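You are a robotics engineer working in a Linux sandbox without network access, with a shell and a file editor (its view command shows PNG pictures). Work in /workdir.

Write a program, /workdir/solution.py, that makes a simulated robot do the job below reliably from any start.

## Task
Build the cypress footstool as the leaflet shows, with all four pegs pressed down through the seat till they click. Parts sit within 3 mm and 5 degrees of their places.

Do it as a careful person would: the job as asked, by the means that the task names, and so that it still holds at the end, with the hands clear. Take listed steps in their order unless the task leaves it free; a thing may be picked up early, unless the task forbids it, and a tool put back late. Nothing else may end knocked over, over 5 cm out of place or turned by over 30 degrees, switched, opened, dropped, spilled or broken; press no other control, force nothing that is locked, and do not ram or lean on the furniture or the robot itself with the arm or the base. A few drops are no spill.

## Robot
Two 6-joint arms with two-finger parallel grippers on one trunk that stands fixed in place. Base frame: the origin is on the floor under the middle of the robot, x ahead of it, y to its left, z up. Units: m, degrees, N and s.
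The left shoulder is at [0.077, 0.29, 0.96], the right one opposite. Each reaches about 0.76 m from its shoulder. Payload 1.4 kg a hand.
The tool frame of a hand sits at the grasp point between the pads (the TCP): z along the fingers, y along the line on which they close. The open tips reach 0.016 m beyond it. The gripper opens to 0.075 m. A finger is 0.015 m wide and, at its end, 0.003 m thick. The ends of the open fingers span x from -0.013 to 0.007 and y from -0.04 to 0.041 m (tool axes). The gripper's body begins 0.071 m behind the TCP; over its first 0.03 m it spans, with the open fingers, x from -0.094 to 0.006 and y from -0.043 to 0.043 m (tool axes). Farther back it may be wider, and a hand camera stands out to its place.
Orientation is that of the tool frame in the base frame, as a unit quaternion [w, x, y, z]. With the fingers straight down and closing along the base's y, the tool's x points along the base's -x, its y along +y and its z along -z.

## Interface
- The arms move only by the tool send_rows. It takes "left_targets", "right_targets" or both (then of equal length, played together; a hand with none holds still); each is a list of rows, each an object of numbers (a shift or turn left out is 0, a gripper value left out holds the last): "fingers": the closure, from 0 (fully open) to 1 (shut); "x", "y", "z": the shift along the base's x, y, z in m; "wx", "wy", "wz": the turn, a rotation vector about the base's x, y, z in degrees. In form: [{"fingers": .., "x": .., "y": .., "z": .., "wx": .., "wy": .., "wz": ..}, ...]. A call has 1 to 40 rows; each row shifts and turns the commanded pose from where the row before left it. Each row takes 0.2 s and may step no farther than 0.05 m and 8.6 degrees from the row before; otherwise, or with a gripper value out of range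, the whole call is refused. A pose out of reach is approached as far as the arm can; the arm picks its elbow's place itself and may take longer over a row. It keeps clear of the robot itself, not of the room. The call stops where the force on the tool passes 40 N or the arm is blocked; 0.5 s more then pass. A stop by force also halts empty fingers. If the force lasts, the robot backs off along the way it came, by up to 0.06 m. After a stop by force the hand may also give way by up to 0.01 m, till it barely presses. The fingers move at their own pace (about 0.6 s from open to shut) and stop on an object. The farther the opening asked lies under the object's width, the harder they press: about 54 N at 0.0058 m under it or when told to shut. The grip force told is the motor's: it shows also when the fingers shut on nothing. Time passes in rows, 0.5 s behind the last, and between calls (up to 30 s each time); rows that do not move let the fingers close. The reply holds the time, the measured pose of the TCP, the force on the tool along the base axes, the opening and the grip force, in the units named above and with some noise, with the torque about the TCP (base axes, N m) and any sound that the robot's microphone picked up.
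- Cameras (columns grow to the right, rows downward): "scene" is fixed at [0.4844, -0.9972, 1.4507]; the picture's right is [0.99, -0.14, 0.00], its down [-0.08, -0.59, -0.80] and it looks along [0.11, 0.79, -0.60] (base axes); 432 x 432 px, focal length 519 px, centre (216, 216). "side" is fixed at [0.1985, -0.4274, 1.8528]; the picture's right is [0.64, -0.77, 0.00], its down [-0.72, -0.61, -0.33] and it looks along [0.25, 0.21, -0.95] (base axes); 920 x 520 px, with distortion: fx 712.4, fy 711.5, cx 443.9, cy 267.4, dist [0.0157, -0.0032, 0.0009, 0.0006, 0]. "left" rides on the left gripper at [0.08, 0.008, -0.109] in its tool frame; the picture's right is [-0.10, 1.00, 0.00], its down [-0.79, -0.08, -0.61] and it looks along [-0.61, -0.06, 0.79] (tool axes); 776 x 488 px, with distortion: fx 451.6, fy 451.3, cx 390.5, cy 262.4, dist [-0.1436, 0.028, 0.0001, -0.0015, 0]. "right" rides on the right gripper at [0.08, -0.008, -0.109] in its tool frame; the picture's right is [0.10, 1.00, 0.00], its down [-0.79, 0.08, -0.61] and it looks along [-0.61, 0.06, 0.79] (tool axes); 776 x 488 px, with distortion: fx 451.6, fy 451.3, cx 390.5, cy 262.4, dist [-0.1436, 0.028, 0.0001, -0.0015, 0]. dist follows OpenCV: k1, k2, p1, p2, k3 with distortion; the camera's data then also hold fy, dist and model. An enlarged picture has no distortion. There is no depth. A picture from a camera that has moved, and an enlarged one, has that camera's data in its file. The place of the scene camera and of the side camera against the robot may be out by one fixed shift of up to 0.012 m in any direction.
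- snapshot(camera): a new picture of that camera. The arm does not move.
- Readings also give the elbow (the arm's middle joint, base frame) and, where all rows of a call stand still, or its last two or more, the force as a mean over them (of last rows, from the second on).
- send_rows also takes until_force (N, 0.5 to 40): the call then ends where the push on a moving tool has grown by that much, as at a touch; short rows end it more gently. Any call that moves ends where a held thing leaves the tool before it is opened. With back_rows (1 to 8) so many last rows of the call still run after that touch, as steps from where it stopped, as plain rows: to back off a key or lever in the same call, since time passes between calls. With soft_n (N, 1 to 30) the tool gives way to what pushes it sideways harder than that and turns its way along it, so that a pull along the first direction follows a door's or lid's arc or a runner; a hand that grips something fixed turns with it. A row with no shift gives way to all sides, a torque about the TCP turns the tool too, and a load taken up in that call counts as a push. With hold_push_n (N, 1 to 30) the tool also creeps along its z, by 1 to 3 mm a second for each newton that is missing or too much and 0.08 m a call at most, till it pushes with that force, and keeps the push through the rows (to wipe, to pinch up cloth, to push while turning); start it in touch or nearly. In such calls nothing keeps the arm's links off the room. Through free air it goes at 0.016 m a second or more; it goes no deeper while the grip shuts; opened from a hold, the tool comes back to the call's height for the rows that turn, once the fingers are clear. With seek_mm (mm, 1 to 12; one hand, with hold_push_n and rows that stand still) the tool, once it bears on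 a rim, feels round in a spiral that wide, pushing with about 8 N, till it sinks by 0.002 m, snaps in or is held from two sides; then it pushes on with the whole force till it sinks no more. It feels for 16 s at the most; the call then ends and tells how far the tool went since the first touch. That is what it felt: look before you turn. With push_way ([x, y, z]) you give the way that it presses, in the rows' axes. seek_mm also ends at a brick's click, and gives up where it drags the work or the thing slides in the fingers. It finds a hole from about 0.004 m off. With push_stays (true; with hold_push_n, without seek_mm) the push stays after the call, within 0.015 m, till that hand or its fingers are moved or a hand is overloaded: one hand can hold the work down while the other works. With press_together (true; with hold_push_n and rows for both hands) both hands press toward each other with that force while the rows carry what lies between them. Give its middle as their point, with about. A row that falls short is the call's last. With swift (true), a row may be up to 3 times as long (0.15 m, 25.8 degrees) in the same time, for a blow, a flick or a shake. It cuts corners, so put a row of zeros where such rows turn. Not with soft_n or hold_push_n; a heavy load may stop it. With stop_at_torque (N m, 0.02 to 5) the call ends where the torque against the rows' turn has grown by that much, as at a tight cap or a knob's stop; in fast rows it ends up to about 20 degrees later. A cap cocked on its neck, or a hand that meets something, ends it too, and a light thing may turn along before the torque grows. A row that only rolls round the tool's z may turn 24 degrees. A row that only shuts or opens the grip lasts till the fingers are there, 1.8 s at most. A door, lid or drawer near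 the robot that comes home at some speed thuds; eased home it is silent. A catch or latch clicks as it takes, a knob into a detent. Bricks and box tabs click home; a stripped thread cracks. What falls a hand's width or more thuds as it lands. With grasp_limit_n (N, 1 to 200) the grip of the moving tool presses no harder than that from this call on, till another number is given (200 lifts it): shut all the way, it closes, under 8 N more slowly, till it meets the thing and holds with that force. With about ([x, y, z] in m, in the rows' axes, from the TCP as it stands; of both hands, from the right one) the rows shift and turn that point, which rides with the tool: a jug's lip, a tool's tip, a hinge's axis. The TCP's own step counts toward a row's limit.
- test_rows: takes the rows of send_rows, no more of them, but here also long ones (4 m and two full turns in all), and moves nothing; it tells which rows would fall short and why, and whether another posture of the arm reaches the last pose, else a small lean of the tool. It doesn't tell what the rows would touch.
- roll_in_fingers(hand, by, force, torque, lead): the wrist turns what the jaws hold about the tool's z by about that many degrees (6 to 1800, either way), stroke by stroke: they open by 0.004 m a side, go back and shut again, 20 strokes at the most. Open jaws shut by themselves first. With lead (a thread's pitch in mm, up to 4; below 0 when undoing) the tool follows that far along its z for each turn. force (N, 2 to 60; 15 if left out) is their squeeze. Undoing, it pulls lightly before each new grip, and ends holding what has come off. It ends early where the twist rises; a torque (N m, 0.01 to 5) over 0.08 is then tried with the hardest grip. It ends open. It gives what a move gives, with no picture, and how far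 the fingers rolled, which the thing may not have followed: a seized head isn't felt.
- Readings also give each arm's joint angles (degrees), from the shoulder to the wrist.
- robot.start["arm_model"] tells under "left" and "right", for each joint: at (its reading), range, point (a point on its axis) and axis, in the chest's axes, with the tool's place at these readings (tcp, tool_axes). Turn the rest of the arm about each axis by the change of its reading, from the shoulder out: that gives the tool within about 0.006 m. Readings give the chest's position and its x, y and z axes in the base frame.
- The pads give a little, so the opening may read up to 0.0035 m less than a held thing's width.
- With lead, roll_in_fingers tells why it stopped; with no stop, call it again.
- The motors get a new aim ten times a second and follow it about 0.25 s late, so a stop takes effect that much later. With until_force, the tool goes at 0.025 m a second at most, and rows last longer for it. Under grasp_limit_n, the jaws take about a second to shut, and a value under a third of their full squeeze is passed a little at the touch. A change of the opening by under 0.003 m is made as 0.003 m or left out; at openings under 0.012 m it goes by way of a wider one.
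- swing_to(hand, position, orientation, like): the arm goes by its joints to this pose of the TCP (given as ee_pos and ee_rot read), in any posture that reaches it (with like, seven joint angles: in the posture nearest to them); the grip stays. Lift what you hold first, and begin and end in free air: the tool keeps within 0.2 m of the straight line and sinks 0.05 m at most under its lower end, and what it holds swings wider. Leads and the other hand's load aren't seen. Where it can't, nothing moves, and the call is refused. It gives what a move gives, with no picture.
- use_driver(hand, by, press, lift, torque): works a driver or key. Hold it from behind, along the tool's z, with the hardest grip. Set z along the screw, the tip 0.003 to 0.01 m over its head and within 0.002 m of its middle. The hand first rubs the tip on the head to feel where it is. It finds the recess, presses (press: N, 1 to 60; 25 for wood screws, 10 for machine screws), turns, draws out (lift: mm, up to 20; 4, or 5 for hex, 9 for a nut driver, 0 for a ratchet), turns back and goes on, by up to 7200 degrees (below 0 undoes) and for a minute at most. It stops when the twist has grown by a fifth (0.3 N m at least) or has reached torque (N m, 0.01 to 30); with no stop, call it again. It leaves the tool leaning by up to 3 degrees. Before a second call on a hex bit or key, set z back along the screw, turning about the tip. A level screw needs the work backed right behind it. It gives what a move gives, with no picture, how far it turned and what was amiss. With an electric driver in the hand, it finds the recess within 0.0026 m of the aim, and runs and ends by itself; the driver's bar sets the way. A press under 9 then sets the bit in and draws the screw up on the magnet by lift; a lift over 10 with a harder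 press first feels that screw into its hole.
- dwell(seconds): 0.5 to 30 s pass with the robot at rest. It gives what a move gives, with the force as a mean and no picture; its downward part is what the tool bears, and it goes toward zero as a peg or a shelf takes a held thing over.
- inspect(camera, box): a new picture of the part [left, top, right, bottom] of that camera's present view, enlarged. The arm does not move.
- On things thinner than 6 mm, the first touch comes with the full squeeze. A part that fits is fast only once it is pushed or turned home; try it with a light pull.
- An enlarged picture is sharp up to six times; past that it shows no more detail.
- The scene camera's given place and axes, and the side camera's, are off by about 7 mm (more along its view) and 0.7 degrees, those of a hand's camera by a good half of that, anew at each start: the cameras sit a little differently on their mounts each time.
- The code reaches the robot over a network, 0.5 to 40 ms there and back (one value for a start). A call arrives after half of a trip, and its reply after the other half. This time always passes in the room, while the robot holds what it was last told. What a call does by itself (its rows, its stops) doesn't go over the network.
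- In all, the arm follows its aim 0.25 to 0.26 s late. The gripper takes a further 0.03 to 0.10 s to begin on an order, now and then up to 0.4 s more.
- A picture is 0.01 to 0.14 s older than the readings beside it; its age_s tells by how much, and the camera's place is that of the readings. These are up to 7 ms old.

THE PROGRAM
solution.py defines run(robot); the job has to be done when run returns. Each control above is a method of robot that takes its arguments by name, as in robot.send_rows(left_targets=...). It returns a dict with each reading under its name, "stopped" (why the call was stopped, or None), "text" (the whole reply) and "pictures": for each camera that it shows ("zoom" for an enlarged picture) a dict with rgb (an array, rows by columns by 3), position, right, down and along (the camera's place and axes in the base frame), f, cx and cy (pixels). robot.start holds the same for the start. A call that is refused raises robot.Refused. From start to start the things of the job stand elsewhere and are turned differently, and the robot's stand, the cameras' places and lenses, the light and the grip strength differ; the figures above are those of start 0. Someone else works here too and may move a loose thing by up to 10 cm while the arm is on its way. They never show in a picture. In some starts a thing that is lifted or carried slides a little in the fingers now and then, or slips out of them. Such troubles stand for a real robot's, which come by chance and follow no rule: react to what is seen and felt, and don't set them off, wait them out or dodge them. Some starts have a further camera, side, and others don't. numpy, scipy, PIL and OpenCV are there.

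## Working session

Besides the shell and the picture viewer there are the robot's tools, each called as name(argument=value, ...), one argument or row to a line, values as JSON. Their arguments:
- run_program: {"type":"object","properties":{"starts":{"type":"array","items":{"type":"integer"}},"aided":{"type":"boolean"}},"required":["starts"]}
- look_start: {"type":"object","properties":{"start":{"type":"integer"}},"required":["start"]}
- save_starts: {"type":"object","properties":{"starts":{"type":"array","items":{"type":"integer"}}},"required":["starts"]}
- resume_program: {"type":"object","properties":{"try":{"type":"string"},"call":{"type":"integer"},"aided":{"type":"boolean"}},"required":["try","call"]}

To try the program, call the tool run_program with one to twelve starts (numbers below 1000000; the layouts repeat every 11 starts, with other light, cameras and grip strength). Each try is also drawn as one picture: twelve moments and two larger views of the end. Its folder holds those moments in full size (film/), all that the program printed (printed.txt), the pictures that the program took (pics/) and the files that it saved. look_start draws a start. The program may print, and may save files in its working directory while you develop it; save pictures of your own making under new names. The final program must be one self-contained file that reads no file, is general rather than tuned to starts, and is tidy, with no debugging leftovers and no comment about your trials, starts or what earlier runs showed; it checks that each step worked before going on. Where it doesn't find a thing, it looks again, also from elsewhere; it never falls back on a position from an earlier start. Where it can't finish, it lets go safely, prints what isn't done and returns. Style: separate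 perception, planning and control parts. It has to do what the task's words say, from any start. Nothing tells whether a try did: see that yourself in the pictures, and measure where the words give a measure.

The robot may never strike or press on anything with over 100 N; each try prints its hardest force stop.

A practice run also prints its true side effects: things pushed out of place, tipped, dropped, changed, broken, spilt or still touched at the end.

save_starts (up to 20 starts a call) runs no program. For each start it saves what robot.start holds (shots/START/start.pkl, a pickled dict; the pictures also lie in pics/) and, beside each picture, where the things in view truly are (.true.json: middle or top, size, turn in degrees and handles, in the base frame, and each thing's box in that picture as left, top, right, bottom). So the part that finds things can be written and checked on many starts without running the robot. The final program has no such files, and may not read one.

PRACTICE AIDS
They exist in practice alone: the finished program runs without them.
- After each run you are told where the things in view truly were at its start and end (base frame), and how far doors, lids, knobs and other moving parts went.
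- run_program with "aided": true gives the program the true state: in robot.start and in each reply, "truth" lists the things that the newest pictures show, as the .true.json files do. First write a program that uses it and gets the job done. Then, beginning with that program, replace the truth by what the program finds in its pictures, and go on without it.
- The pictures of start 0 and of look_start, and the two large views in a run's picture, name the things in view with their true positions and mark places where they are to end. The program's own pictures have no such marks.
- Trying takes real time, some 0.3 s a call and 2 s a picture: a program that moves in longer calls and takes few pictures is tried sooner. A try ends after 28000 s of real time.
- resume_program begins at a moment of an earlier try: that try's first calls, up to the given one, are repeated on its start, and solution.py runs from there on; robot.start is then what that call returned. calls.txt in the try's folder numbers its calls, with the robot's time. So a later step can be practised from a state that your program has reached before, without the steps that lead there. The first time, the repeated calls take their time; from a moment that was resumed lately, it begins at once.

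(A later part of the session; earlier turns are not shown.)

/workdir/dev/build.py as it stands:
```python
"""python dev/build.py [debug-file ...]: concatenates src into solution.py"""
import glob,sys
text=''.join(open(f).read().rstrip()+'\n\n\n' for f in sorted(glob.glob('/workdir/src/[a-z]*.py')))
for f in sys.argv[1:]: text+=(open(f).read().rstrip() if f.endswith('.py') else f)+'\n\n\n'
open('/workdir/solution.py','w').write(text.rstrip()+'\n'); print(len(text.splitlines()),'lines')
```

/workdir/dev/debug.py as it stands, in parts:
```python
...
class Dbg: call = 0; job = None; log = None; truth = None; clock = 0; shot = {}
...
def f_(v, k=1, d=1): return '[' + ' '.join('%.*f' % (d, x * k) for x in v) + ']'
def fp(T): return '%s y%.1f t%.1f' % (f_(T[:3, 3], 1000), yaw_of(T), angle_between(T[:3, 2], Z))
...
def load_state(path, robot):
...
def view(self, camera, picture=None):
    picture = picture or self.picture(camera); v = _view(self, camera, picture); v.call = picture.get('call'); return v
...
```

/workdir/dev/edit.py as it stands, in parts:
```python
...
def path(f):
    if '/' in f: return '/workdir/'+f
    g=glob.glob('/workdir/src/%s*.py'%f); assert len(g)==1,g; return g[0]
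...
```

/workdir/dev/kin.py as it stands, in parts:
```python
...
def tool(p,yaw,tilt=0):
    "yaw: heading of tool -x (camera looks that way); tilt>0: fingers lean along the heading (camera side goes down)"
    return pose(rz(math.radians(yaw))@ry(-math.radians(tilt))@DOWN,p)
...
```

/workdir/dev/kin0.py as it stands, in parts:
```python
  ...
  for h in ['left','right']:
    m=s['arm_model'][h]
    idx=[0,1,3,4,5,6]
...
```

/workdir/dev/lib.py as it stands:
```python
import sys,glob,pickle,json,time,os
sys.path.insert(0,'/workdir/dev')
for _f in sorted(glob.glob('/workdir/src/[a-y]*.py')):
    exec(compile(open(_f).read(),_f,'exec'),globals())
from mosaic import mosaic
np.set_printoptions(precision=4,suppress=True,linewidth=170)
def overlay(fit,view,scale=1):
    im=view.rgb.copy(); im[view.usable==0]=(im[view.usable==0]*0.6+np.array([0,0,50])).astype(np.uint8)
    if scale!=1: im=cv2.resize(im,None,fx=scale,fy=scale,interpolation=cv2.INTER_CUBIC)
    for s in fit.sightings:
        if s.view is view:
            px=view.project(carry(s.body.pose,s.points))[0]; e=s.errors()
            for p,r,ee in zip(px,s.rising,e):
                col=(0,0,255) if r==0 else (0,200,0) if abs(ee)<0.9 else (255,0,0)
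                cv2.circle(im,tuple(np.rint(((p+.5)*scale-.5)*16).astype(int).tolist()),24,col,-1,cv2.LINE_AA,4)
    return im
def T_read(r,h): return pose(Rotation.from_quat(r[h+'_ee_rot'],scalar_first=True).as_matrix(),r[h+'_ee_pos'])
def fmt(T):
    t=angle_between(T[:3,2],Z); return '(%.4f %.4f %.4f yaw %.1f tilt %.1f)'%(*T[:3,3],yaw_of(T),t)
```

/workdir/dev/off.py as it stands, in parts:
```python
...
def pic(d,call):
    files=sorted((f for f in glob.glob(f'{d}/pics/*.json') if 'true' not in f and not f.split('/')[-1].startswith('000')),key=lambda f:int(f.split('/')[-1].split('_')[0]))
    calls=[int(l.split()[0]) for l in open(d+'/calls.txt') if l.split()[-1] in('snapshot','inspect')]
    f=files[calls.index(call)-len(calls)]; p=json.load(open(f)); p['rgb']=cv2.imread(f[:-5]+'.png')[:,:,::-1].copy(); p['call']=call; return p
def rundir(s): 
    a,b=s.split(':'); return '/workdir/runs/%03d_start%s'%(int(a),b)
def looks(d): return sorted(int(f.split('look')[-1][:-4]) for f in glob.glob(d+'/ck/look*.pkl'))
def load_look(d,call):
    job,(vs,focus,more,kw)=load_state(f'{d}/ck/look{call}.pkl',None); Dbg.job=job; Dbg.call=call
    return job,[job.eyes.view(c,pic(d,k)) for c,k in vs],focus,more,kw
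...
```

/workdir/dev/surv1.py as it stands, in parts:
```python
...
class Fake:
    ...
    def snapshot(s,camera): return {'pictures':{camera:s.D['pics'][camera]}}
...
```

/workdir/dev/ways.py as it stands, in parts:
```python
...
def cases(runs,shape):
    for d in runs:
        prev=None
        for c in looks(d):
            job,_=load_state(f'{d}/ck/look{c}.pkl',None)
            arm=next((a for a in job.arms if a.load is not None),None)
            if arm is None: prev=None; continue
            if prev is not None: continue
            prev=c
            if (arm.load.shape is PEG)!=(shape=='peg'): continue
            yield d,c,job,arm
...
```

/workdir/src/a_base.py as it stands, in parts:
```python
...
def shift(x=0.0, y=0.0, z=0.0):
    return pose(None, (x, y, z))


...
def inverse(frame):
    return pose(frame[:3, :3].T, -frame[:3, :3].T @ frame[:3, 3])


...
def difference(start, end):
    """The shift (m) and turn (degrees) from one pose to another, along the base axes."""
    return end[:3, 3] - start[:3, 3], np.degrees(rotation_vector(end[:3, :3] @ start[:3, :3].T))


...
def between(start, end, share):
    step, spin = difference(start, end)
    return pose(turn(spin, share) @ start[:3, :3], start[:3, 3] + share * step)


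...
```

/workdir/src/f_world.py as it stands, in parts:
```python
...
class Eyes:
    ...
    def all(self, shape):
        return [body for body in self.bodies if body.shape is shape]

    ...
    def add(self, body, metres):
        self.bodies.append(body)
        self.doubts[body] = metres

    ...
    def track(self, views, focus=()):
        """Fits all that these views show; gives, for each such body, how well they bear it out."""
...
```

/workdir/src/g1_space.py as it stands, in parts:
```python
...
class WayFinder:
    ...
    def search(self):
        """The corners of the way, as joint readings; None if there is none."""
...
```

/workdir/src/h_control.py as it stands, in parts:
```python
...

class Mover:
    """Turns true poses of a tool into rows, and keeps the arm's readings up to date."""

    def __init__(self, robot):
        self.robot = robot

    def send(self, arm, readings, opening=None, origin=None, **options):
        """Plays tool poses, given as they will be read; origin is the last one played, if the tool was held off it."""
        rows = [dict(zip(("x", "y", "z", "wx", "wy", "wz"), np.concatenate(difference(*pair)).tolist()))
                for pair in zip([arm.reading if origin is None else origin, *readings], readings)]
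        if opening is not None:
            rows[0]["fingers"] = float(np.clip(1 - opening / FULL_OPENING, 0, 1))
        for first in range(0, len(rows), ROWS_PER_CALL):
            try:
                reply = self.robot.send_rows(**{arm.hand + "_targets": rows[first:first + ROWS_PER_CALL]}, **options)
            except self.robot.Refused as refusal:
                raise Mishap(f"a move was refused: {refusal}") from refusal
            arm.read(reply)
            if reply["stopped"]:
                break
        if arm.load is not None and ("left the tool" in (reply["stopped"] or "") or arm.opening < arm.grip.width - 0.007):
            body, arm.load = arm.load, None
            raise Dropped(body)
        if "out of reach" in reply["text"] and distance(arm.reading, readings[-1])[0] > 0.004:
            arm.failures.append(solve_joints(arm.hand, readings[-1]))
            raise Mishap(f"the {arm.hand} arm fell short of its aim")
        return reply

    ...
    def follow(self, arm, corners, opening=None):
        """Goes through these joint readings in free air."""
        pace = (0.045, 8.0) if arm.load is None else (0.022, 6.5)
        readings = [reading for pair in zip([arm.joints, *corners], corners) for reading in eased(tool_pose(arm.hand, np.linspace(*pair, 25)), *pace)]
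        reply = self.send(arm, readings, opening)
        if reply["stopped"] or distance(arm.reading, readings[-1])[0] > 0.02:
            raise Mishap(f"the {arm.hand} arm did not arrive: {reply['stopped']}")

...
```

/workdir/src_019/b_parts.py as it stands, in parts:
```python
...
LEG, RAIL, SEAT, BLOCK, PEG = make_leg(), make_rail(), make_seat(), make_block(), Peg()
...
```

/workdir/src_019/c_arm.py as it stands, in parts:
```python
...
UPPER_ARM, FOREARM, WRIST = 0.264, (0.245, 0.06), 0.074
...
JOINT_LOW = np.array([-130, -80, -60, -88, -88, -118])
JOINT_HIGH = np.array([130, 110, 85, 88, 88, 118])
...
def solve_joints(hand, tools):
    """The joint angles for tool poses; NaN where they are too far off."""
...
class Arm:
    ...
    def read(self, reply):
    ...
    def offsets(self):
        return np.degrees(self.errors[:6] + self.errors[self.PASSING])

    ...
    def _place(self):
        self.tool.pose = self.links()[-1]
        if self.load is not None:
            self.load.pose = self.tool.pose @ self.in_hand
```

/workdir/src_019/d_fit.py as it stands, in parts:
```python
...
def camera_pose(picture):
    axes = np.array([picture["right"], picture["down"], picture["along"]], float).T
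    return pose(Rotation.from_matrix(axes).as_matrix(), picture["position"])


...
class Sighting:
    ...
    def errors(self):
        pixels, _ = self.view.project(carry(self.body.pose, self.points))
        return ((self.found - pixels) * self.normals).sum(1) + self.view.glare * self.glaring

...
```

View /workdir/view/m1.png

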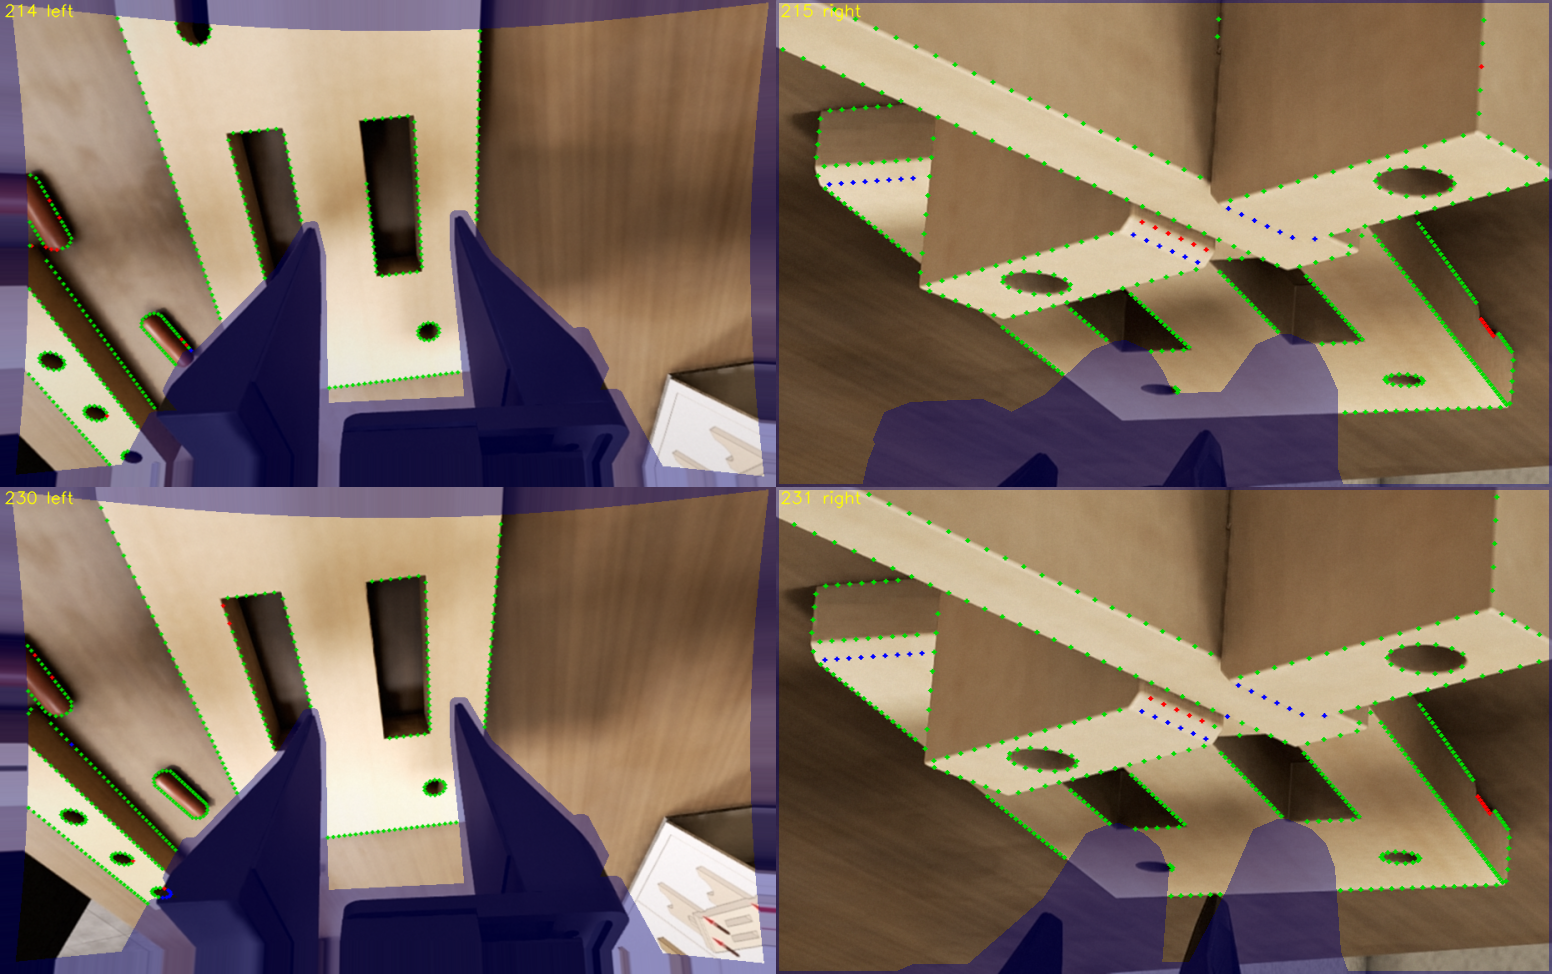

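```bash
cd /workdir/dev; ls ../runs/021_start60/film | tail -5; cat > t4.py <<'E'
from off import *
d=rundir('21:60')
for c in looks(d):
    if c<205: continue
    job,views,focus,more,kw=load_look(d,c); a=job.arms[0]
    if views[0].camera.arm is not a: continue
    t=a.tool.pose; o=a.offsets; job.eyes.track(views,focus,*more,**kw)
    print(c,a.joints.round(1),'off',o.round(1),'->',a.offsets.round(1),fp(a.tool.pose),f_(difference(t,a.tool.pose)[0],1000),f_(difference(t,a.tool.pose)[1]),'read',fp(a.reading))
print(JOINT_LOW,JOINT_HIGH)
E
python t4.py; sed -n 1,125p ../src/c_arm.py
```

```text
07_289s.png
08_338s.png
09_405s.png
10_473s.png
11_546s.png
215 [-12.   73.  -56.3  78.5  12.2  92.6] off [ 0.5  0.2 -0.7 -3.6 -0.2 -5.6] -> [ 0.  -1.9 -3.1 -5.3 -0.3 -6.5] [579.9 270.6 829.2] y83.1 t167.1 [22.8 -7.6 28.4] [-1.4 -6.1 0.4] read [571.0 271.4 798.1] y74.3 t166.8
231 [ -8.4  72.  -56.2  80.1  -0.   96.3] off [ 0.2 -0.5 -0.7 -3.6 -0.2 -6. ] -> [ 0.1 -2.2 -2.9 -5.4 -0.2 -6.4] [576.6 272.9 825.6] y81.8 t175.5 [21.1 -2.6 24.4] [-0.9 -5.5 0.3] read [564.2 269.7 792.9] y75.3 t174.1
247 [ -7.9  70.2 -54.1  78.3  22.  -82.9] off [ 0.  -0.8 -0.8 -3.7 -0.1 -6.2] -> [-0.2 -1.3 -1.2 -4.9 -0.3 -6.6] [565.3 252.2 812.6] y-97.6 t158.1 [8.0 -4.5 6.7] [-0.5 -2.3 0.0] read [554.3 253.3 795.5] y-107.3 t157.6
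260 [ -4.7  70.7 -55.7  79.8  11.6 -79.5] off [ 0.  -0.8 -0.9 -3.7 -0.1 -6.2] -> [-0.1 -1.7 -2.2 -5.4 -0.2 -6.6] [568.5 252.7 821.7] y-97.9 t167.8 [14.8 -2.2 14.2] [-0.4 -3.9 0.2] read [550.5 250.8 797.4] y-106.3 t167.4
274 [ -9.8  72.3 -56.3  80.3  31.7 -84.7] off [ 0.  -0.8 -1.  -3.8 -0.1 -6.3] -> [-0.3 -1.7 -2.5 -5.3 -0.3 -6.8] [572.3 262.1 818.5] y-96.4 t148.5 [14.8 -5.1 14.7] [-0.9 -4.1 0.2] read [554.5 265.2 793.5] y-109.8 t147.8
290 [ -8.4  71.4 -55.   79.5  -0.1  96.4] off [-0.1 -0.8 -1.1 -3.8 -0.1 -6.4] -> [ 0.2 -1.9 -2.9 -5.  -0.2 -6.5] [573.0 273.9 822.5] y81.9 t176.2 [15.6 0.0 17.4] [-0.7 -4.0 0.3] read [562.9 269.9 792.7] y75.3 t174.0
306 [ -8.3  68.7 -51.3  77.2  22.  -83.7] off [-0.1 -1.  -1.2 -3.8 -0.1 -6.4] -> [-0.1 -1.  -0.7 -4.5 -0.3 -6.6] [557.6 251.5 807.4] y-97.4 t158.2 [0.8 -1.1 -1.9] [-0.3 -0.3 0.1] read [551.4 250.8 796.3] y-106.8 t157.5
319 [-13.1  74.1 -58.3  80.8  11.8  91.7] off [-0.1 -0.9 -1.2 -3.8 -0.1 -6.4] -> [ 0.  -2.4 -3.8 -5.2 -0.1 -6.6] [578.1 260.6 834.1] y82.9 t167.4 [19.2 -2.9 25.0] [-1.2 -5.3 0.3] read [565.5 261.3 796.8] y73.8 t166.5
335 [-11.3  71.3 -54.6  80.2  31.9 -86.8] off [-0.1 -1.1 -1.1 -3.8 -0.1 -6.5] -> [-0.2 -1.5 -1.7 -5.  -0.3 -6.8] [564.8 250.7 814.6] y-96.5 t148.4 [8.2 -2.8 6.1] [-0.6 -2.3 0.2] read [551.3 253.1 795.4] y-109.3 t147.5
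348 [-11.2  72.  -55.3  80.3  31.4 -86.3] off [-0.1 -1.1 -1.2 -3.8 -0.1 -6.5] -> [-0.3 -1.7 -2.  -5.2 -0.2 -6.8] [566.7 250.1 813.2] y-96.8 t148.8 [10.3 -3.3 8.6] [-0.7 -2.8 0.1] read [551.0 253.1 791.6] y-109.8 t147.9
361 [ -4.9  69.3 -53.   77.7  11.7 -79.9] off [-0.2 -1.1 -1.2 -3.8 -0.1 -6.5] -> [-0.1 -1.4 -1.4 -4.8 -0.2 -6.5] [563.3 251.3 814.9] y-98.0 t167.9 [5.4 -0.2 3.4] [-0.2 -1.4 -0.0] read [551.4 248.9 797.3] y-106.0 t167.6
374 [ -8.3  70.3 -53.6  79.    0.   96.8] off [-0.1 -1.  -1.3 -3.8 -0.1 -6.5] -> [ 0.1 -1.6 -2.7 -5.2 -0.2 -6.5] [571.5 274.9 821.7] y81.5 t176.4 [12.9 0.6 11.0] [-0.5 -3.2 0.3] read [562.6 270.9 796.4] y74.9 t174.2
[-130  -80  -60  -88  -88 -118] [130 110  85  88  88 118]
# ======================================================================================
# The robot. Joint angles: swing, shoulder, elbow, wrist pitch, wrist yaw, roll; all zero
# with the upper arm upright and forearm and tool pointing ahead.
# ======================================================================================

SIDES = {"left": 1, "right": -1}
SWING_AXIS, SHOULDER_OUT, SHOULDER_HIGH = (0.06, 0.3), 0.02, 0.96
UPPER_ARM, FOREARM, WRIST = 0.264, (0.245, 0.06), 0.074
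FLANGE = pose(turn(Y, 90), (0.1663, 0, -0.044))
JOINT_LOW = np.array([-130, -80, -60, -88, -88, -118])
JOINT_HIGH = np.array([130, 110, 85, 88, 88, 118])
JOINT_AXES = (2, 1, 1, 1, 2, 0)
JOINT_STIFFNESS = np.array([400, 360, 400, 23, 25, 38])  # N m per radian
FULL_OPENING, FINGER_REACH = 0.075, 0.016
HAND_CAMERA, CAMERA_LEAN = (0.08, 0, -0.109), 37.6
HAND_BALLS = np.array([(0.09, 0, -0.111, 0.026), (-0.04, 0, -0.061, 0.08), (-0.019, 0, -0.016, 0.058), (-0.044, 0, -0.166, 0.05)])


def turns(axis, radians):
    """Poses that turn about x, y or z (0, 1, 2), for an array of angles."""
    result = np.zeros(np.shape(radians) + (4, 4))
    a, b = (axis + 1) % 3, (axis + 2) % 3
    result[..., axis, axis] = result[..., 3, 3] = 1
    result[..., a, a] = result[..., b, b] = np.cos(radians)
    result[..., b, a] = np.sin(radians)
    result[..., a, b] = -np.sin(radians)
    return result


def link_poses(hand, joints):
    """The poses of the six links and of the tool."""
    offsets = [(SWING_AXIS[0], SIDES[hand] * SWING_AXIS[1], SHOULDER_HIGH), (SHOULDER_OUT, 0, 0), (0, 0, UPPER_ARM),
               (FOREARM[0], 0, FOREARM[1]), (WRIST, 0, 0), (0, 0, 0)]
    links = [np.eye(4)]
    for k, offset in enumerate(offsets):
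        links.append(links[-1] @ shift(*offset) @ turns(JOINT_AXES[k], np.radians(joints[..., k])))
    return links[1:] + [links[-1] @ FLANGE]


def tool_pose(hand, joints):
    return link_poses(hand, joints)[-1]


def solve_joints(hand, tools):
    """The joint angles for tool poses; NaN where they are too far off."""
    wrist = tools[..., :3, :] @ inverse(FLANGE)[:, 3]
    x, y, z = np.moveaxis(wrist - [SWING_AXIS[0], SIDES[hand] * SWING_AXIS[1], SHOULDER_HIGH], -1, 0)
    swing = np.arctan2(y, x)
    cosine, sine = np.cos(swing)[..., None], np.sin(swing)[..., None]
    outward = cosine * tools[..., 0, :3] + sine * tools[..., 1, :3]
    sideways = cosine * tools[..., 1, :3] - sine * tools[..., 0, :3]
    yaw, pitch = np.arcsin(sideways[..., 2].clip(-1, 1)), np.arctan2(-tools[..., 2, 2], outward[..., 2])
    over = np.sin(pitch)[..., None] * outward + np.cos(pitch)[..., None] * tools[..., 2, :3]
    roll = np.arctan2(over[..., 1], -over[..., 0])
    out, up = np.hypot(x, y) - SHOULDER_OUT - WRIST * np.cos(pitch), z + WRIST * np.sin(pitch)
    forearm = math.hypot(*FOREARM)
    stretch = (out ** 2 + up ** 2 - UPPER_ARM ** 2 - forearm ** 2) / (2 * UPPER_ARM * forearm)
    bend = np.arccos(np.where(np.abs(stretch) <= 1, stretch, np.nan))
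    shoulder = np.arctan2(out, up) - np.arctan2(forearm * np.sin(bend), UPPER_ARM + forearm * np.cos(bend))
    elbow = bend - math.atan2(*FOREARM)
    return np.degrees(np.stack([swing, shoulder, elbow, pitch - shoulder - elbow, yaw, roll], -1))


def joint_room(joints):
    """Degrees left to the nearest end of a joint's range."""
    return np.nan_to_num(np.minimum(joints - JOINT_LOW, JOINT_HIGH - joints).min(-1), nan=-90)


def body_gap(hand, tools):
    """How far hands are from the bar under the shoulders, the arms' feet and the other upper arm, which the robot keeps them off."""
    x, y, z = np.moveaxis(spread_over(tools, HAND_BALLS[:, :3]), -1, 0)
    bar = np.hypot(np.maximum(x - 0.16, 0), np.maximum(z - 0.842, 0))
    foot = np.hypot(np.maximum(np.hypot(x - 0.05, np.abs(y) - SWING_AXIS[1]) - 0.065, 0), np.maximum(z - 0.995, 0))
    other_arm = np.hypot(x - SWING_AXIS[0], y + SIDES[hand] * SWING_AXIS[1]) - 0.12
    return (np.min([bar, foot, other_arm], 0) - HAND_BALLS[:, 3]).min(-1)


def joint_slopes(hand, joints):
    """How the tool shifts and turns per radian of each joint."""
    *links, tool = link_poses(hand, joints)
    axes = np.array([link[:3, k] for link, k in zip(links, JOINT_AXES)])
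    return np.hstack([np.cross(axes, [tool[:3, 3] - link[:3, 3] for link in links]), axes]).T


def joint_give(hand, joints, point, force):
    """The degrees by which the joints must be sent further for a point of the tool to push with a force."""
    lever_arm = tool_pose(hand, joints)[:3, :3] @ point
    return np.degrees(joint_slopes(hand, joints).T @ np.r_[force, np.cross(lever_arm, force)] / JOINT_STIFFNESS)


def pointing(facing, lean=0.0, roll=0.0):
    """A tool rotation: fingers down, camera looking along the heading, fingers leaning that way and to its left."""
    return turn(Z, facing) @ turn(X, roll) @ turn(Y, -lean) @ np.diag([-1.0, 1, -1])


def lump(low_end, high_end):
    """Eight corners from two rectangles (x from, x to, y from, y to, z)."""
    return np.array([[[(end[i], end[j], end[4]) for j in (2, 3)] for i in (0, 1)] for end in (low_end, high_end)], float)


def box_lump(low, high):
    return lump(*[(low[0], high[0], low[1], high[1], z) for z in (low[2], high[2])])


def lump_points(lumps, spacing):
    """Points spread over the skin of some lumps."""
    points = []
    for corners in lumps:
        shares = [np.linspace(0, 1, int(np.linalg.norm(np.diff(corners, axis=k), axis=-1).max() / spacing) + 2) for k in range(3)]
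        a, b, c = (grid.ravel() for grid in np.meshgrid(*shares))
        skin = (a % 1 == 0) | (b % 1 == 0) | (c % 1 == 0)
        points.append(np.einsum("in,jn,kn,ijkd->nd", [1 - a, a], [1 - b, b], [1 - c, c], corners)[skin])
    points = np.vstack(points)
    _, kept = np.unique(np.rint(points / spacing), axis=0, return_index=True)
    return np.vstack([points[kept], np.reshape(lumps, (-1, 3))])


def finger_lumps(opening):
    cuts = [(-0.008, 0.007, 0.003, FINGER_REACH), (-0.029, 0.008, 0.0065, -0.012), (-0.058, 0.008, 0.02, -0.045)]
    ends = [(back, front, opening / 2 - 0.0005, opening / 2 + thick, z) for back, front, thick, z in cuts]
    return [lump(a, b) * [1, side, 1] for a, b in zip(ends, ends[1:]) for side in (-1, 1)]


def palm_lumps(opening):
    """The fingers' roots and slides, and the gripper's body."""
```

```bash
cd /workdir/dev; cat > t4.py <<'E'
from off import *
d=rundir('21:60')
for c in looks(d):
    if c<205: continue
    job,views,focus,more,kw=load_look(d,c); a=job.arms[0]
    if views[0].camera.arm is not a: continue
    p=pic(d,views[0].call); P=camera_pose(p)@inverse(views[0].camera.mount)
    print(c,fp(P),fp(a.reading),p.get('age_s'))
E
python t4.py; sed -n 205,225p ../runs/021_start60/calls.txt; tail -22 ../runs/021_start60/log.txt | cut -c1-170; grep -v "^Look" ../runs/021_start60/printed.txt | tail; ls ../runs/021_start60
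```

```text
215 [568.4 269.4 799.3] y74.1 t166.8 [571.0 271.4 798.1] y74.3 t166.8 0.031
231 [561.7 268.0 795.1] y75.1 t174.4 [564.2 269.7 792.9] y75.3 t174.1 0.043
247 [557.0 254.6 798.4] y-107.6 t157.6 [554.3 253.3 795.5] y-107.3 t157.6 0.052
260 [554.2 252.5 799.7] y-106.5 t167.4 [550.5 250.8 797.4] y-106.3 t167.4 0.033
274 [557.4 265.9 795.9] y-109.9 t147.7 [554.5 265.2 793.5] y-109.8 t147.8 0.032
290 [560.2 268.4 795.1] y75.1 t174.3 [562.9 269.9 792.7] y75.3 t174.0 0.034
306 [553.9 252.6 798.7] y-107.0 t157.5 [551.4 250.8 796.3] y-106.8 t157.5 0.039
319 [563.1 259.2 798.0] y73.6 t166.6 [565.5 261.3 796.8] y73.8 t166.5 0.041
335 [554.1 253.9 798.0] y-109.4 t147.4 [551.3 253.1 795.4] y-109.3 t147.5 0.043
348 [553.9 253.9 794.5] y-110.0 t147.8 [551.0 253.1 791.6] y-109.8 t147.9 0.048
361 [554.3 251.3 799.3] y-106.3 t167.5 [551.4 248.9 797.3] y-106.0 t167.6 0.036
374 [560.5 269.2 797.9] y74.7 t174.7 [562.6 270.9 796.4] y74.9 t174.2 0.025
205 288.1 s send_rows
206 289.4 s send_rows
207 289.4 s snapshot
208 289.7 s inspect
209 289.8 s inspect
210 294.9 s send_rows
211 294.9 s snapshot
212 295.0 s snapshot
213 299.3 s send_rows
214 299.3 s snapshot
215 299.5 s inspect
216 302.4 s send_rows
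217 303.2 s send_rows
218 303.9 s send_rows
219 304.6 s send_rows
220 306.6 s send_rows
221 308.9 s send_rows
222 312.2 s send_rows
223 314.0 s send_rows
224 314.0 s snapshot
225 314.1 s snapshot
== step at call 363 524s 18:34:44
withdraw left 
   364 526s l n6 cmd[-37.8 3.5 80.9] 0.0d got[-36.4 1.9 75.1] F[0 1 -1] w54.7 g0   stops so far: 1, the hardest at 46 N ['stops so far']
withdraw right 
survey 
park left   
   365 529s l n15 cmd[-272.2 45.9 132.2] 104.0d got[-272.1 48.0 134.5] F[1 0 0] w74.5 g0   stops so far: 1, the hardest at 46 N ['stops so far']
park right   
   366 531s r n6 cmd[19.1 -80.2 -0.0] 27.7d got[18.8 -78.9 0.7] F[-0 0 -1] w74.9 g0   stops so far: 1, the hardest at 46 N ['stops so far']
 look 370 iclr 1.9s S 0.98/421 B 0.96/285 R 0.92/144 P 1.00/48 P 1.00/47 P 0.97/45 P 0.98/51 tool l[-4.4 -0.1 -3.1] 1.4 s[3 2 3] r[0.5 1.4 0.9] 0.3 s[3 2 3]
= site [399.5 -125.4 740.0] y105.3 t0.0 built 3 leg[0.2 -0.1 -0.0] y-0.3 t0.0 leg[-0.3 0.0 0.0] y-0.0 t0.0 rail[-0.2 -0.0 1.0] y0.1 t0.4   
park right    
   371 537s r n6 cmd[-19.1 77.8 -1.3] 28.0d got[-19.6 76.1 -2.1] F[0 -0 1] w74.9 g0   stops so far: 1, the hardest at 46 N ['stops so far']
take left seat [557.8 274.9 740.0] y81.5 t0.0  
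   372 540s l n12 cmd[334.5 -29.2 -196.9] 78.2d got[330.3 -29.4 -194.5] F[2 -1 0] w54.7 g0   stops so far: 1, the hardest at 46 N ['stops so far']
 look 374 lr 0.8s S 0.97/440 d[-0.5 -0.2 -0.1] 0.1 tool l[12.9 0.6 11.0] 3.3 s[3 5 5] r[0.4 0.2 -1.3] 0.2 s[2 2 2]
   375 543s l n2 cmd[-15.4 0.3 -19.5] 3.6d got[-9.0 -0.2 -17.8] F[-1 -0 4] w54.7 g0 {'until_force': 20.0}  stops so far: 1, the hardest at 46 N ['stops so far']
   376 543s l n1 cmd[-3.2 0.3 -0.6] 0.9d got[-1.0 1.4 -0.3] F[-2 0 6] w54.7 g0   stops so far: 1, the hardest at 46 N ['stops so far']
   377 544s l n1 cmd[-2.5 -0.5 -0.4] 0.8d got[0.1 -0.8 0.0] F[-2 1 6] w54.7 g0   stops so far: 1, the hardest at 46 N ['stops so far']
   378 545s l n1 cmd[-2.0 -0.0 -0.0] 0.4d got[-0.5 0.9 -0.3] F[-2 0 5] w54.7 g0   stops so far: 1, the hardest at 46 N ['stops so far']
   379 546s l n3 cmd[-4.0 -0.6 -34.1] 0.9d got[1.6 1.4 1.2] F[1 -0 4] w54.7 g0 {'until_force': 20.0} STOP in row 2 (left hand): touch stops so far: 1, the hardest at 46 N
!! TROUBLE at 379 the left arm was stopped: stopped in row 2 (left hand): the force on the tool changed by as much as was asked; the commanded pose now lies on the row's 
calls 379 clock 546.3
calls.txt
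ck
film
film.png
log.txt
pics
printed.txt
solution.py
```

View /workdir/runs/021_start60/film/11_546s.png

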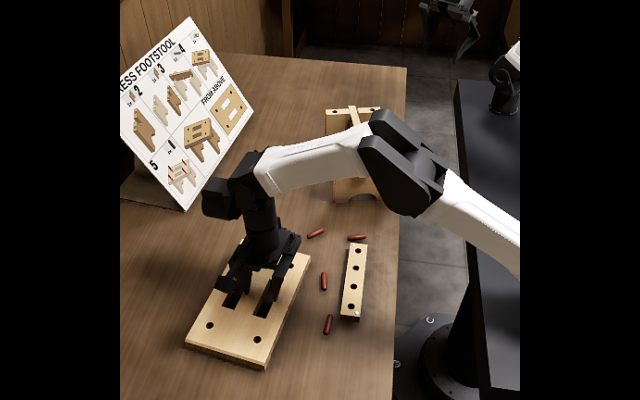

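```bash
cd /workdir/dev; cat > t4.py <<'E'
from off import *
import re
rows=[]
for d in sorted(glob.glob('/workdir/runs/01[5-9]_*')+glob.glob('/workdir/runs/02*')):
    if not os.path.exists(d+'/log.txt'): continue
    seen=set()
    for m in re.finditer(r'^ look (\d+) (\w+) \S+s (.*) tool(.*)',open(d+'/log.txt').read(),re.M):
        c=int(m.group(1))
        if c in seen or c<10 or m.group(2)[0] not in 'lr' or not os.path.exists(f'{d}/ck/look{c}.pkl'): continue
        seen.add(c)
        try: job,_=load_state(f'{d}/ck/look{c}.pkl',None)
        except Exception as e: continue
        h=m.group(2)[0]; a=job.arms['lr'.index(h)]
        k=re.search(h+r'\[(\S+) (\S+) (\S+)\] (\S+)',m.group(4)); v=[float(x) for x in k.groups()] if k else [0,0,0,0]
        rows.append((d[-11:],c,h,a.joints.copy(),v,a.load is not None))
pickle.dump(rows,open('/tmp/corr.pkl','wb'))
J=np.array([r[3] for r in rows]); V=np.array([r[4] for r in rows])
for lo in range(-62,40,4):
    k=(J[:,2]>=lo)&(J[:,2]<lo+4)
    if k.any(): print(lo,k.sum(),'dz mean %.1f sd %.1f max %.1f'%(V[k,2].mean(),V[k,2].std(),np.abs(V[k,2]).max()))
for r in rows:
    if r[3][2]<-50 and 'start60' not in r[0] and abs(r[4][2])>6: print(r[0],r[1],r[2],r[3].round(0),r[4])
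S=pickle.load(open('/workdir/shots/5/start.pkl','rb')); print([(j['at'],j['range']) for j in S['arm_model']['left']['joints']] if 'joints' in S['arm_model']['left'] else S['arm_model']['left'])
E
python t4.py
```

```text
-62 2 dz mean 10.9 sd 14.1 max 25.0
-58 22 dz mean 4.0 sd 9.7 max 28.4
-54 38 dz mean -1.0 sd 5.2 max 15.5
-50 66 dz mean -1.1 sd 2.4 max 9.9
-46 137 dz mean -1.4 sd 2.2 max 8.4
-42 173 dz mean -0.8 sd 1.9 max 8.5
-38 203 dz mean -0.9 sd 1.9 max 12.6
-34 170 dz mean -0.7 sd 1.7 max 8.0
-30 195 dz mean -0.6 sd 1.5 max 8.3
-26 293 dz mean -0.4 sd 1.5 max 8.1
-22 263 dz mean -0.4 sd 1.7 max 17.8
-18 169 dz mean -0.6 sd 1.6 max 6.9
-14 135 dz mean -0.4 sd 1.1 max 4.9
-10 172 dz mean -0.2 sd 1.1 max 4.6
-6 161 dz mean -0.2 sd 1.1 max 6.6
-2 142 dz mean -0.0 sd 1.2 max 6.4
2 155 dz mean -0.1 sd 1.0 max 4.3
6 165 dz mean -0.1 sd 1.2 max 4.7
10 133 dz mean 0.3 sd 1.2 max 6.2
14 122 dz mean 0.1 sd 1.2 max 4.1
18 77 dz mean 0.1 sd 1.0 max 4.4
22 56 dz mean -0.0 sd 1.2 max 4.5
26 40 dz mean -0.1 sd 1.4 max 3.9
30 61 dz mean -0.3 sd 1.2 max 4.3
34 41 dz mean 0.0 sd 1.6 max 4.7
38 36 dz mean 0.3 sd 0.9 max 3.5
015_start29 123 l [-52.  57. -51.  50. -22.  31.] [0.6, 2.1, -13.5, 1.4]
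016_start36 194 l [-50.  58. -53.  49. -16.  21.] [0.9, -0.2, -6.3, 0.9]
019_start49 308 l [-28.  53. -54.  80.   0.   5.] [5.8, -2.7, 15.5, 3.0]
019_start49 351 l [-28.  53. -53.  80.   0.   5.] [5.8, -2.3, 15.1, 2.9]
021_start64 243 r [ 52.  65. -53.  57. -15.  30.] [0.2, -0.3, -6.1, 0.9]
021_start65 338 r [ 53.  69. -57.  41.   5.  -1.] [-0.6, -4.6, -6.1, 1.0]
{'at': [25.77, 7.16, 0.0, 88.27, 84.89, 90.08, 25.55], 'range': [[-148.0, 173.0], [-88.0, 118.0], [0.0, 0.0], [2.0, 175.0], [-88.0, 88.0], [2.0, 178.0], [-118.0, 118.0]], 'point': [[0.06, 0.3, -0.0409], [0.078, 0.2913, 0.0], [0.078, 0.2913, 0.0], [0.1076, 0.277, 0.2619], [0.3324, 0.1685, 0.2985], [0.3676, 0.1515, 0.2243], [0.3319, 0.1688, 0.1892]], 'axis': [[0.0, 0.0, -1.0], [0.4347, 0.9006, 0.0], [0.0, 0.0, 0.0], [0.4347, 0.9006, 0.0], [0.4347, 0.9006, 0.0], [0.9005, -0.4347, -0.0056], [0.0044, -0.0036, 1.0]], 'slides': [False, False, False, False, False, False, False], 'tcp': [0.2873, 0.1694, 0.0584], 'tool_axes': [[-1.0, 0.0039, 0.0044], [0.0039, 1.0, 0.0036], [-0.0044, 0.0036, -1.0]]}
```

```bash
cd /workdir; cat > dev/exp1.py <<'E'
def run(robot):
    Dbg.log=None; spy=robot
    job,_=load_state('/workdir/runs/021_start60/ck/look215.pkl',spy); Dbg.job=job
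    arm=job.arms[0]; eyes=job.eyes; mover=job.hands.mover; arm.read(robot.start)
    e0,c0=arm.errors.copy(),arm.covariance.copy(); poses={b:b.pose for b in eyes.bodies}
    global say
    say=lambda *a: None
    def measure(tag):
        arm.errors,arm.covariance=e0.copy(),c0*9; arm._place(); t=arm.tool.pose
        for b in eyes.bodies: b.pose=poses[b]
        r=robot.snapshot(camera='left'); s=eyes.track([eyes.view(eyes.on_hand[arm],r['pictures']['left'])],eyes.all(SEAT))
        print(tag,arm.joints.round(1),r.get('left_joint angles'),'F',arm.force,'%.2f'%s[eyes.all(SEAT)[0]].share,f_(difference(t,arm.tool.pose)[0],1000),f_(difference(t,arm.tool.pose)[1]))
        arm.errors,arm.covariance=e0.copy(),c0.copy(); arm._place()
    measure('first'); robot.snapshot(camera='side'); robot.snapshot(camera='scene'); arm.read(robot.dwell(seconds=3)); measure('dwelt')
    def go(dx,dz): mover.send(arm,[shift(dx,0,dz)@arm.reading])
    go(0,0.02); measure('up')
    for k in range(5): go(-0.008,0); measure('in')
    for k in range(5): go(0.008,0); measure('out')
E
python dev/build.py dev/debug.py dev/exp1.py
```

```text
3111 lines
```

resume_program(
  try="021_start60",
  call=213,
)

```text
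start 60: the program ran to its end; ended at 316 s after 27 calls; force stops 0; side effects: none; picture: runs/022_start60/film.png
truly, at the start (base frame, m): footstool leg middle [0.559, 0.034, 0.806], turned -87.0 degrees; footstool leg middle [0.402, -0.251, 0.806], turned -67.0 degrees; footstool rail middle [0.606, -0.114, 0.762], turned 143.0 degrees; footstool seat middle [0.564, 0.271, 0.751], turned 81.0 degrees; cherry peg middle [0.471, 0.086, 0.746], turned -57.0 degrees; cherry peg middle [0.357, 0.032, 0.746], turned 174.0 degrees; cherry peg middle [0.382, 0.084, 0.746], turned -62.0 degrees; cherry peg middle [0.413, 0.304, 0.746], turned 171.0 degrees
truly, at the end (base frame, m): footstool leg middle [0.382, -0.046, 0.806], turned -75.0 degrees; footstool leg middle [0.426, -0.209, 0.806], turned -75.0 degrees; footstool rail middle [0.404, -0.128, 0.845], turned -75.0 degrees; footstool seat middle [0.564, 0.271, 0.751], turned 81.0 degrees; cherry peg middle [0.471, 0.086, 0.746], turned -57.0 degrees; cherry peg middle [0.435, 0.209, 0.746], turned 9.0 degrees; cherry peg middle [0.382, 0.084, 0.746], turned -62.0 degrees; cherry peg middle [0.413, 0.304, 0.746], turned 171.0 degrees
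first [-12.   72.7 -55.7  78.1  12.1  92.6] None F [ 1.3  0.  -1. ] 1.00 [23.4 -7.9 28.6] [-1.3 -6.0 0.2]
dwelt [-11.9  73.  -56.2  77.9  12.3  92.5] None F [1.4 0.  0.1] 0.96 [-4.7 -1.6 -0.1] [-0.1 -0.3 0.2]
up [-12.   71.9 -58.5  80.9  12.4  92.6] None F [ 2.2  0.  -0.2] 1.00 [-4.4 -1.4 0.3] [-0.1 -0.4 0.4]
in [-12.1  67.  -49.6  75.9  12.4  92.5] None F [-1.6  0.5  0.3] 0.99 [-18.1 1.9 -13.4] [0.4 2.5 0.4]
in [-12.3  64.5 -43.   73.4  12.4  92.5] None F [-0.9 -0.5 -1.2] 0.99 [-1.6 -1.8 -0.8] [-0.1 -0.1 0.4]
in [-12.4  62.  -38.5  71.2  12.3  92.4] None F [ 0.6 -0.5 -0.5] 1.00 [-0.4 -2.0 -0.2] [-0.1 -0.2 0.5]
in [-12.7  59.3 -33.7  68.9  12.3  92. ] None F [ 1.8 -0.9 -0.4] 1.00 [-0.2 -2.1 0.1] [-0.1 -0.2 0.3]
in [-13.   56.9 -29.1  67.   12.3  91.9] None F [-0.6  0.1 -0.5] 1.00 [0.0 -1.8 0.5] [-0.1 -0.3 0.5]
out [-12.8  58.9 -33.3  69.   12.3  91.8] None F [-1.8  0.2  0.3] 1.00 [-0.1 -3.6 0.7] [-0.1 -0.4 0.2]
out [-12.7  61.5 -38.2  71.3  12.3  91.9] None F [-2.5  1.5  0.6] 1.00 [-0.4 -4.5 0.7] [-0.1 -0.5 0.1]
out [-12.5  64.4 -44.2  74.2  12.3  92. ] None F [ 0.3 -0.4  1.1] 1.00 [-0.9 -4.5 0.5] [-0.1 -0.4 0.1]
out [-12.3  67.7 -50.7  77.4  12.3  92.2] None F [-0.3 -0.7  0.7] 0.99 [0.3 -4.0 2.6] [-0.2 -0.8 0.2]
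out [-12.1  73.5 -60.6  83.   12.3  92.4] None F [ 2.8 -1.6 -1.5] 1.00 [8.5 -6.7 12.1] [-0.6 -2.9 0.0]
```

```bash
cd /workdir; cat > dev/exp1.py <<'E'
def run(robot):
    Dbg.log=None; spy=robot
    job,_=load_state('/workdir/runs/021_start60/ck/look215.pkl',spy); Dbg.job=job
    arm=job.arms[0]; eyes=job.eyes; mover=job.hands.mover; arm.read(robot.start)
    e0,c0=arm.errors.copy(),arm.covariance.copy(); poses={b:b.pose for b in eyes.bodies}
    global say
    say=lambda *a: None
    def series(tag,n,gap):
        shots=[]
        for k in range(n):
            shots.append(robot.snapshot(camera='left')); time.sleep(gap)
        if tag=='first': print(shots[0]['text'], list(shots[0]))
        for r in shots:
            arm.errors,arm.covariance=e0.copy(),c0*9; arm._place(); t=arm.tool.pose
            for b in eyes.bodies: b.pose=poses[b]
            p=r['pictures']['left']; s=eyes.track([eyes.view(eyes.on_hand[arm],p)],eyes.all(SEAT))
            P=camera_pose(p)@inverse(eyes.on_hand[arm].mount)
            print(tag,r.get('clock'),p.get('age_s'),arm.joints[1:4].round(1),'%.2f'%s[eyes.all(SEAT)[0]].share,f_(difference(t,arm.tool.pose)[0],1000),f_(difference(t,arm.tool.pose)[1]),'cam',f_(difference(arm.reading,P)[0],1000))
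        arm.errors,arm.covariance=e0.copy(),c0.copy(); arm._place()
    series('first',10,0.1)
    def go(dx,dz,n=1,still=0): mover.send(arm,[shift(dx*(k+1)/n,0,dz*(k+1)/n)@arm.reading for k in range(n)]+[shift(dx,0,dz)@arm.reading]*still)
    go(-0.02,0.02); series('in',2,0.2)
    go(0.02,0,1); series('out1',6,0.15)
    go(-0.02,0); go(0.02,0,6); series('out6',3,0.2)
E
python dev/build.py dev/debug.py dev/exp1.py
```

```text
3117 lines
```

resume_program(
  try="021_start60",
  call=213,
)

```text
start 60: the program ran to its end; ended at 314 s after 25 calls; force stops 0; side effects: none; picture: runs/023_start60/film.png
truly, at the start (base frame, m): footstool leg middle [0.559, 0.034, 0.806], turned -87.0 degrees; footstool leg middle [0.402, -0.251, 0.806], turned -67.0 degrees; footstool rail middle [0.606, -0.114, 0.762], turned 143.0 degrees; footstool seat middle [0.564, 0.271, 0.751], turned 81.0 degrees; cherry peg middle [0.471, 0.086, 0.746], turned -57.0 degrees; cherry peg middle [0.357, 0.032, 0.746], turned 174.0 degrees; cherry peg middle [0.382, 0.084, 0.746], turned -62.0 degrees; cherry peg middle [0.413, 0.304, 0.746], turned 171.0 degrees
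truly, at the end (base frame, m): footstool leg middle [0.382, -0.046, 0.806], turned -75.0 degrees; footstool leg middle [0.426, -0.209, 0.806], turned -75.0 degrees; footstool rail middle [0.404, -0.128, 0.845], turned -75.0 degrees; footstool seat middle [0.564, 0.271, 0.751], turned 81.0 degrees; cherry peg middle [0.471, 0.086, 0.746], turned -57.0 degrees; cherry peg middle [0.435, 0.209, 0.746], turned 9.0 degrees; cherry peg middle [0.382, 0.084, 0.746], turned -62.0 degrees; cherry peg middle [0.413, 0.304, 0.746], turned 171.0 degrees
taken ['stopped', 'text', 'taken', 'pictures']
first None 0.031 [ 72.7 -55.7  78.1] 1.00 [22.7 -7.9 28.6] [-1.3 -6.0 0.3] cam [-2.6 -2.0 1.3]
first None 0.024 [ 72.7 -55.7  78.1] 1.00 [22.5 -6.9 25.0] [-1.1 -6.1 0.4] cam [-0.5 -1.9 1.7]
first None 0.021 [ 72.7 -55.7  78.1] 1.00 [19.7 -6.4 21.4] [-1.0 -5.5 0.4] cam [-0.1 -2.1 1.6]
first None 0.028 [ 72.7 -55.7  78.1] 1.00 [16.7 -5.6 18.0] [-0.8 -4.8 0.4] cam [-0.2 -2.1 1.7]
first None 0.034 [ 72.7 -55.7  78.1] 0.99 [13.5 -4.9 14.6] [-0.7 -4.0 0.4] cam [-0.2 -2.1 1.7]
first None 0.041 [ 72.7 -55.7  78.1] 1.00 [9.9 -4.1 11.1] [-0.5 -3.3 0.4] cam [-0.2 -2.1 1.7]
first None 0.024 [ 72.7 -55.7  78.1] 0.99 [5.6 -3.2 7.0] [-0.4 -2.4 0.4] cam [-0.1 -2.1 1.7]
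first None 0.021 [ 72.7 -55.7  78.1] 0.98 [1.9 -2.4 3.6] [-0.2 -1.6 0.4] cam [-0.1 -2.1 1.6]
first None 0.028 [ 72.7 -55.7  78.1] 0.98 [-1.5 -1.6 0.5] [-0.1 -0.9 0.4] cam [-0.4 -2.1 1.2]
first None 0.045 [ 72.7 -55.7  78.1] 0.94 [-3.1 -1.3 -0.9] [-0.0 -0.6 0.4] cam [-1.2 -1.9 0.3]
in None 0.035 [ 62.3 -39.8  71.1] 1.00 [-19.7 2.3 -14.2] [0.4 2.5 0.4] cam [-2.8 -1.8 1.0]
in None 0.042 [ 62.3 -39.8  71.1] 0.99 [-20.8 2.6 -17.1] [0.6 3.7 0.4] cam [-4.5 -1.8 -0.6]
out1 None 0.025 [ 72.1 -58.3  81.5] 1.00 [11.7 -7.5 12.3] [-0.5 -2.7 0.1] cam [-3.1 -2.4 0.8]
out1 None 0.038 [ 72.1 -58.3  81.5] 1.00 [11.9 -7.5 14.0] [-0.6 -3.1 0.1] cam [-4.3 -2.0 -0.2]
out1 None 0.028 [ 72.1 -58.3  81.5] 1.00 [14.0 -8.0 19.3] [-0.8 -4.2 0.1] cam [-3.6 -2.1 1.1]
out1 None 0.042 [ 72.1 -58.3  81.5] 1.00 [14.0 -8.0 18.1] [-0.8 -4.5 0.1] cam [-1.3 -2.6 2.6]
out1 None 0.032 [ 72.1 -58.3  81.5] 1.00 [10.2 -7.1 14.0] [-0.7 -3.6 0.1] cam [-0.9 -3.1 2.7]
out1 None 0.022 [ 72.1 -58.3  81.5] 0.99 [5.2 -5.9 8.5] [-0.5 -2.5 0.1] cam [-0.8 -3.1 2.6]
out6 None 0.029 [ 72.4 -59.2  82. ] 1.00 [6.3 -6.0 11.1] [-0.6 -2.8 0.1] cam [-2.3 -2.4 1.6]
out6 None 0.036 [ 72.4 -59.2  82. ] 1.00 [3.0 -5.2 7.0] [-0.5 -2.1 0.1] cam [-1.5 -2.8 2.1]
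out6 None 0.042 [ 72.4 -59.2  82. ] 1.00 [-2.8 -3.9 1.2] [-0.2 -0.9 0.1] cam [-1.2 -2.8 2.0]
```

```bash
cd /workdir; dev/ed <<'E'
sub('h_','''class Mover:''','''def slowed(hand, readings):
    """All but the first of some tool poses, with more between them near a straight elbow, where the hand strays if it is hurried."""
    bends = np.radians(solve_joints(hand, np.array(readings))[:, 2]) + math.atan2(*FOREARM)
    counts = np.nan_to_num(np.abs(np.diff(1 / np.sin(bends.clip(0.25, np.pi / 2)))) / 0.1).astype(int) + 1
    return [between(first, second, (k + 1) / count) for first, second, count in zip(readings, readings[1:], counts) for k in range(count)]


class Mover:''')
sub('h_','''        rows = [dict(zip(("x", "y", "z", "wx", "wy", "wz"), np.concatenate(difference(*pair)).tolist()))
                for pair in zip([arm.reading if origin is None else origin, *readings], readings)]
''','''        origin = arm.reading if origin is None else origin
        readings = slowed(arm.hand, [origin, *readings])
        rows = [dict(zip(("x", "y", "z", "wx", "wy", "wz"), np.concatenate(difference(*pair)).tolist()))
                for pair in zip([origin, *readings], readings)]
''')
sub('dev/exp1.py','''    series('first',10,0.1)
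''','''    arm.read(robot.dwell(seconds=3))
''')
cut('dev/exp1.py','''    go(-0.02,0.02); series''',None,'''    go(-0.02,0.02); series('in',3,0.3)
    go(0.02,0,1); series('out1',3,0.3)
    j=arm.joints; mover.follow(arm,[j+[0,-70,60,0,0,0]]); mover.follow(arm,[j]); series('far',3,0.3)
''')
E
python dev/build.py dev/debug.py dev/exp1.py
```

```text
3126 lines
```

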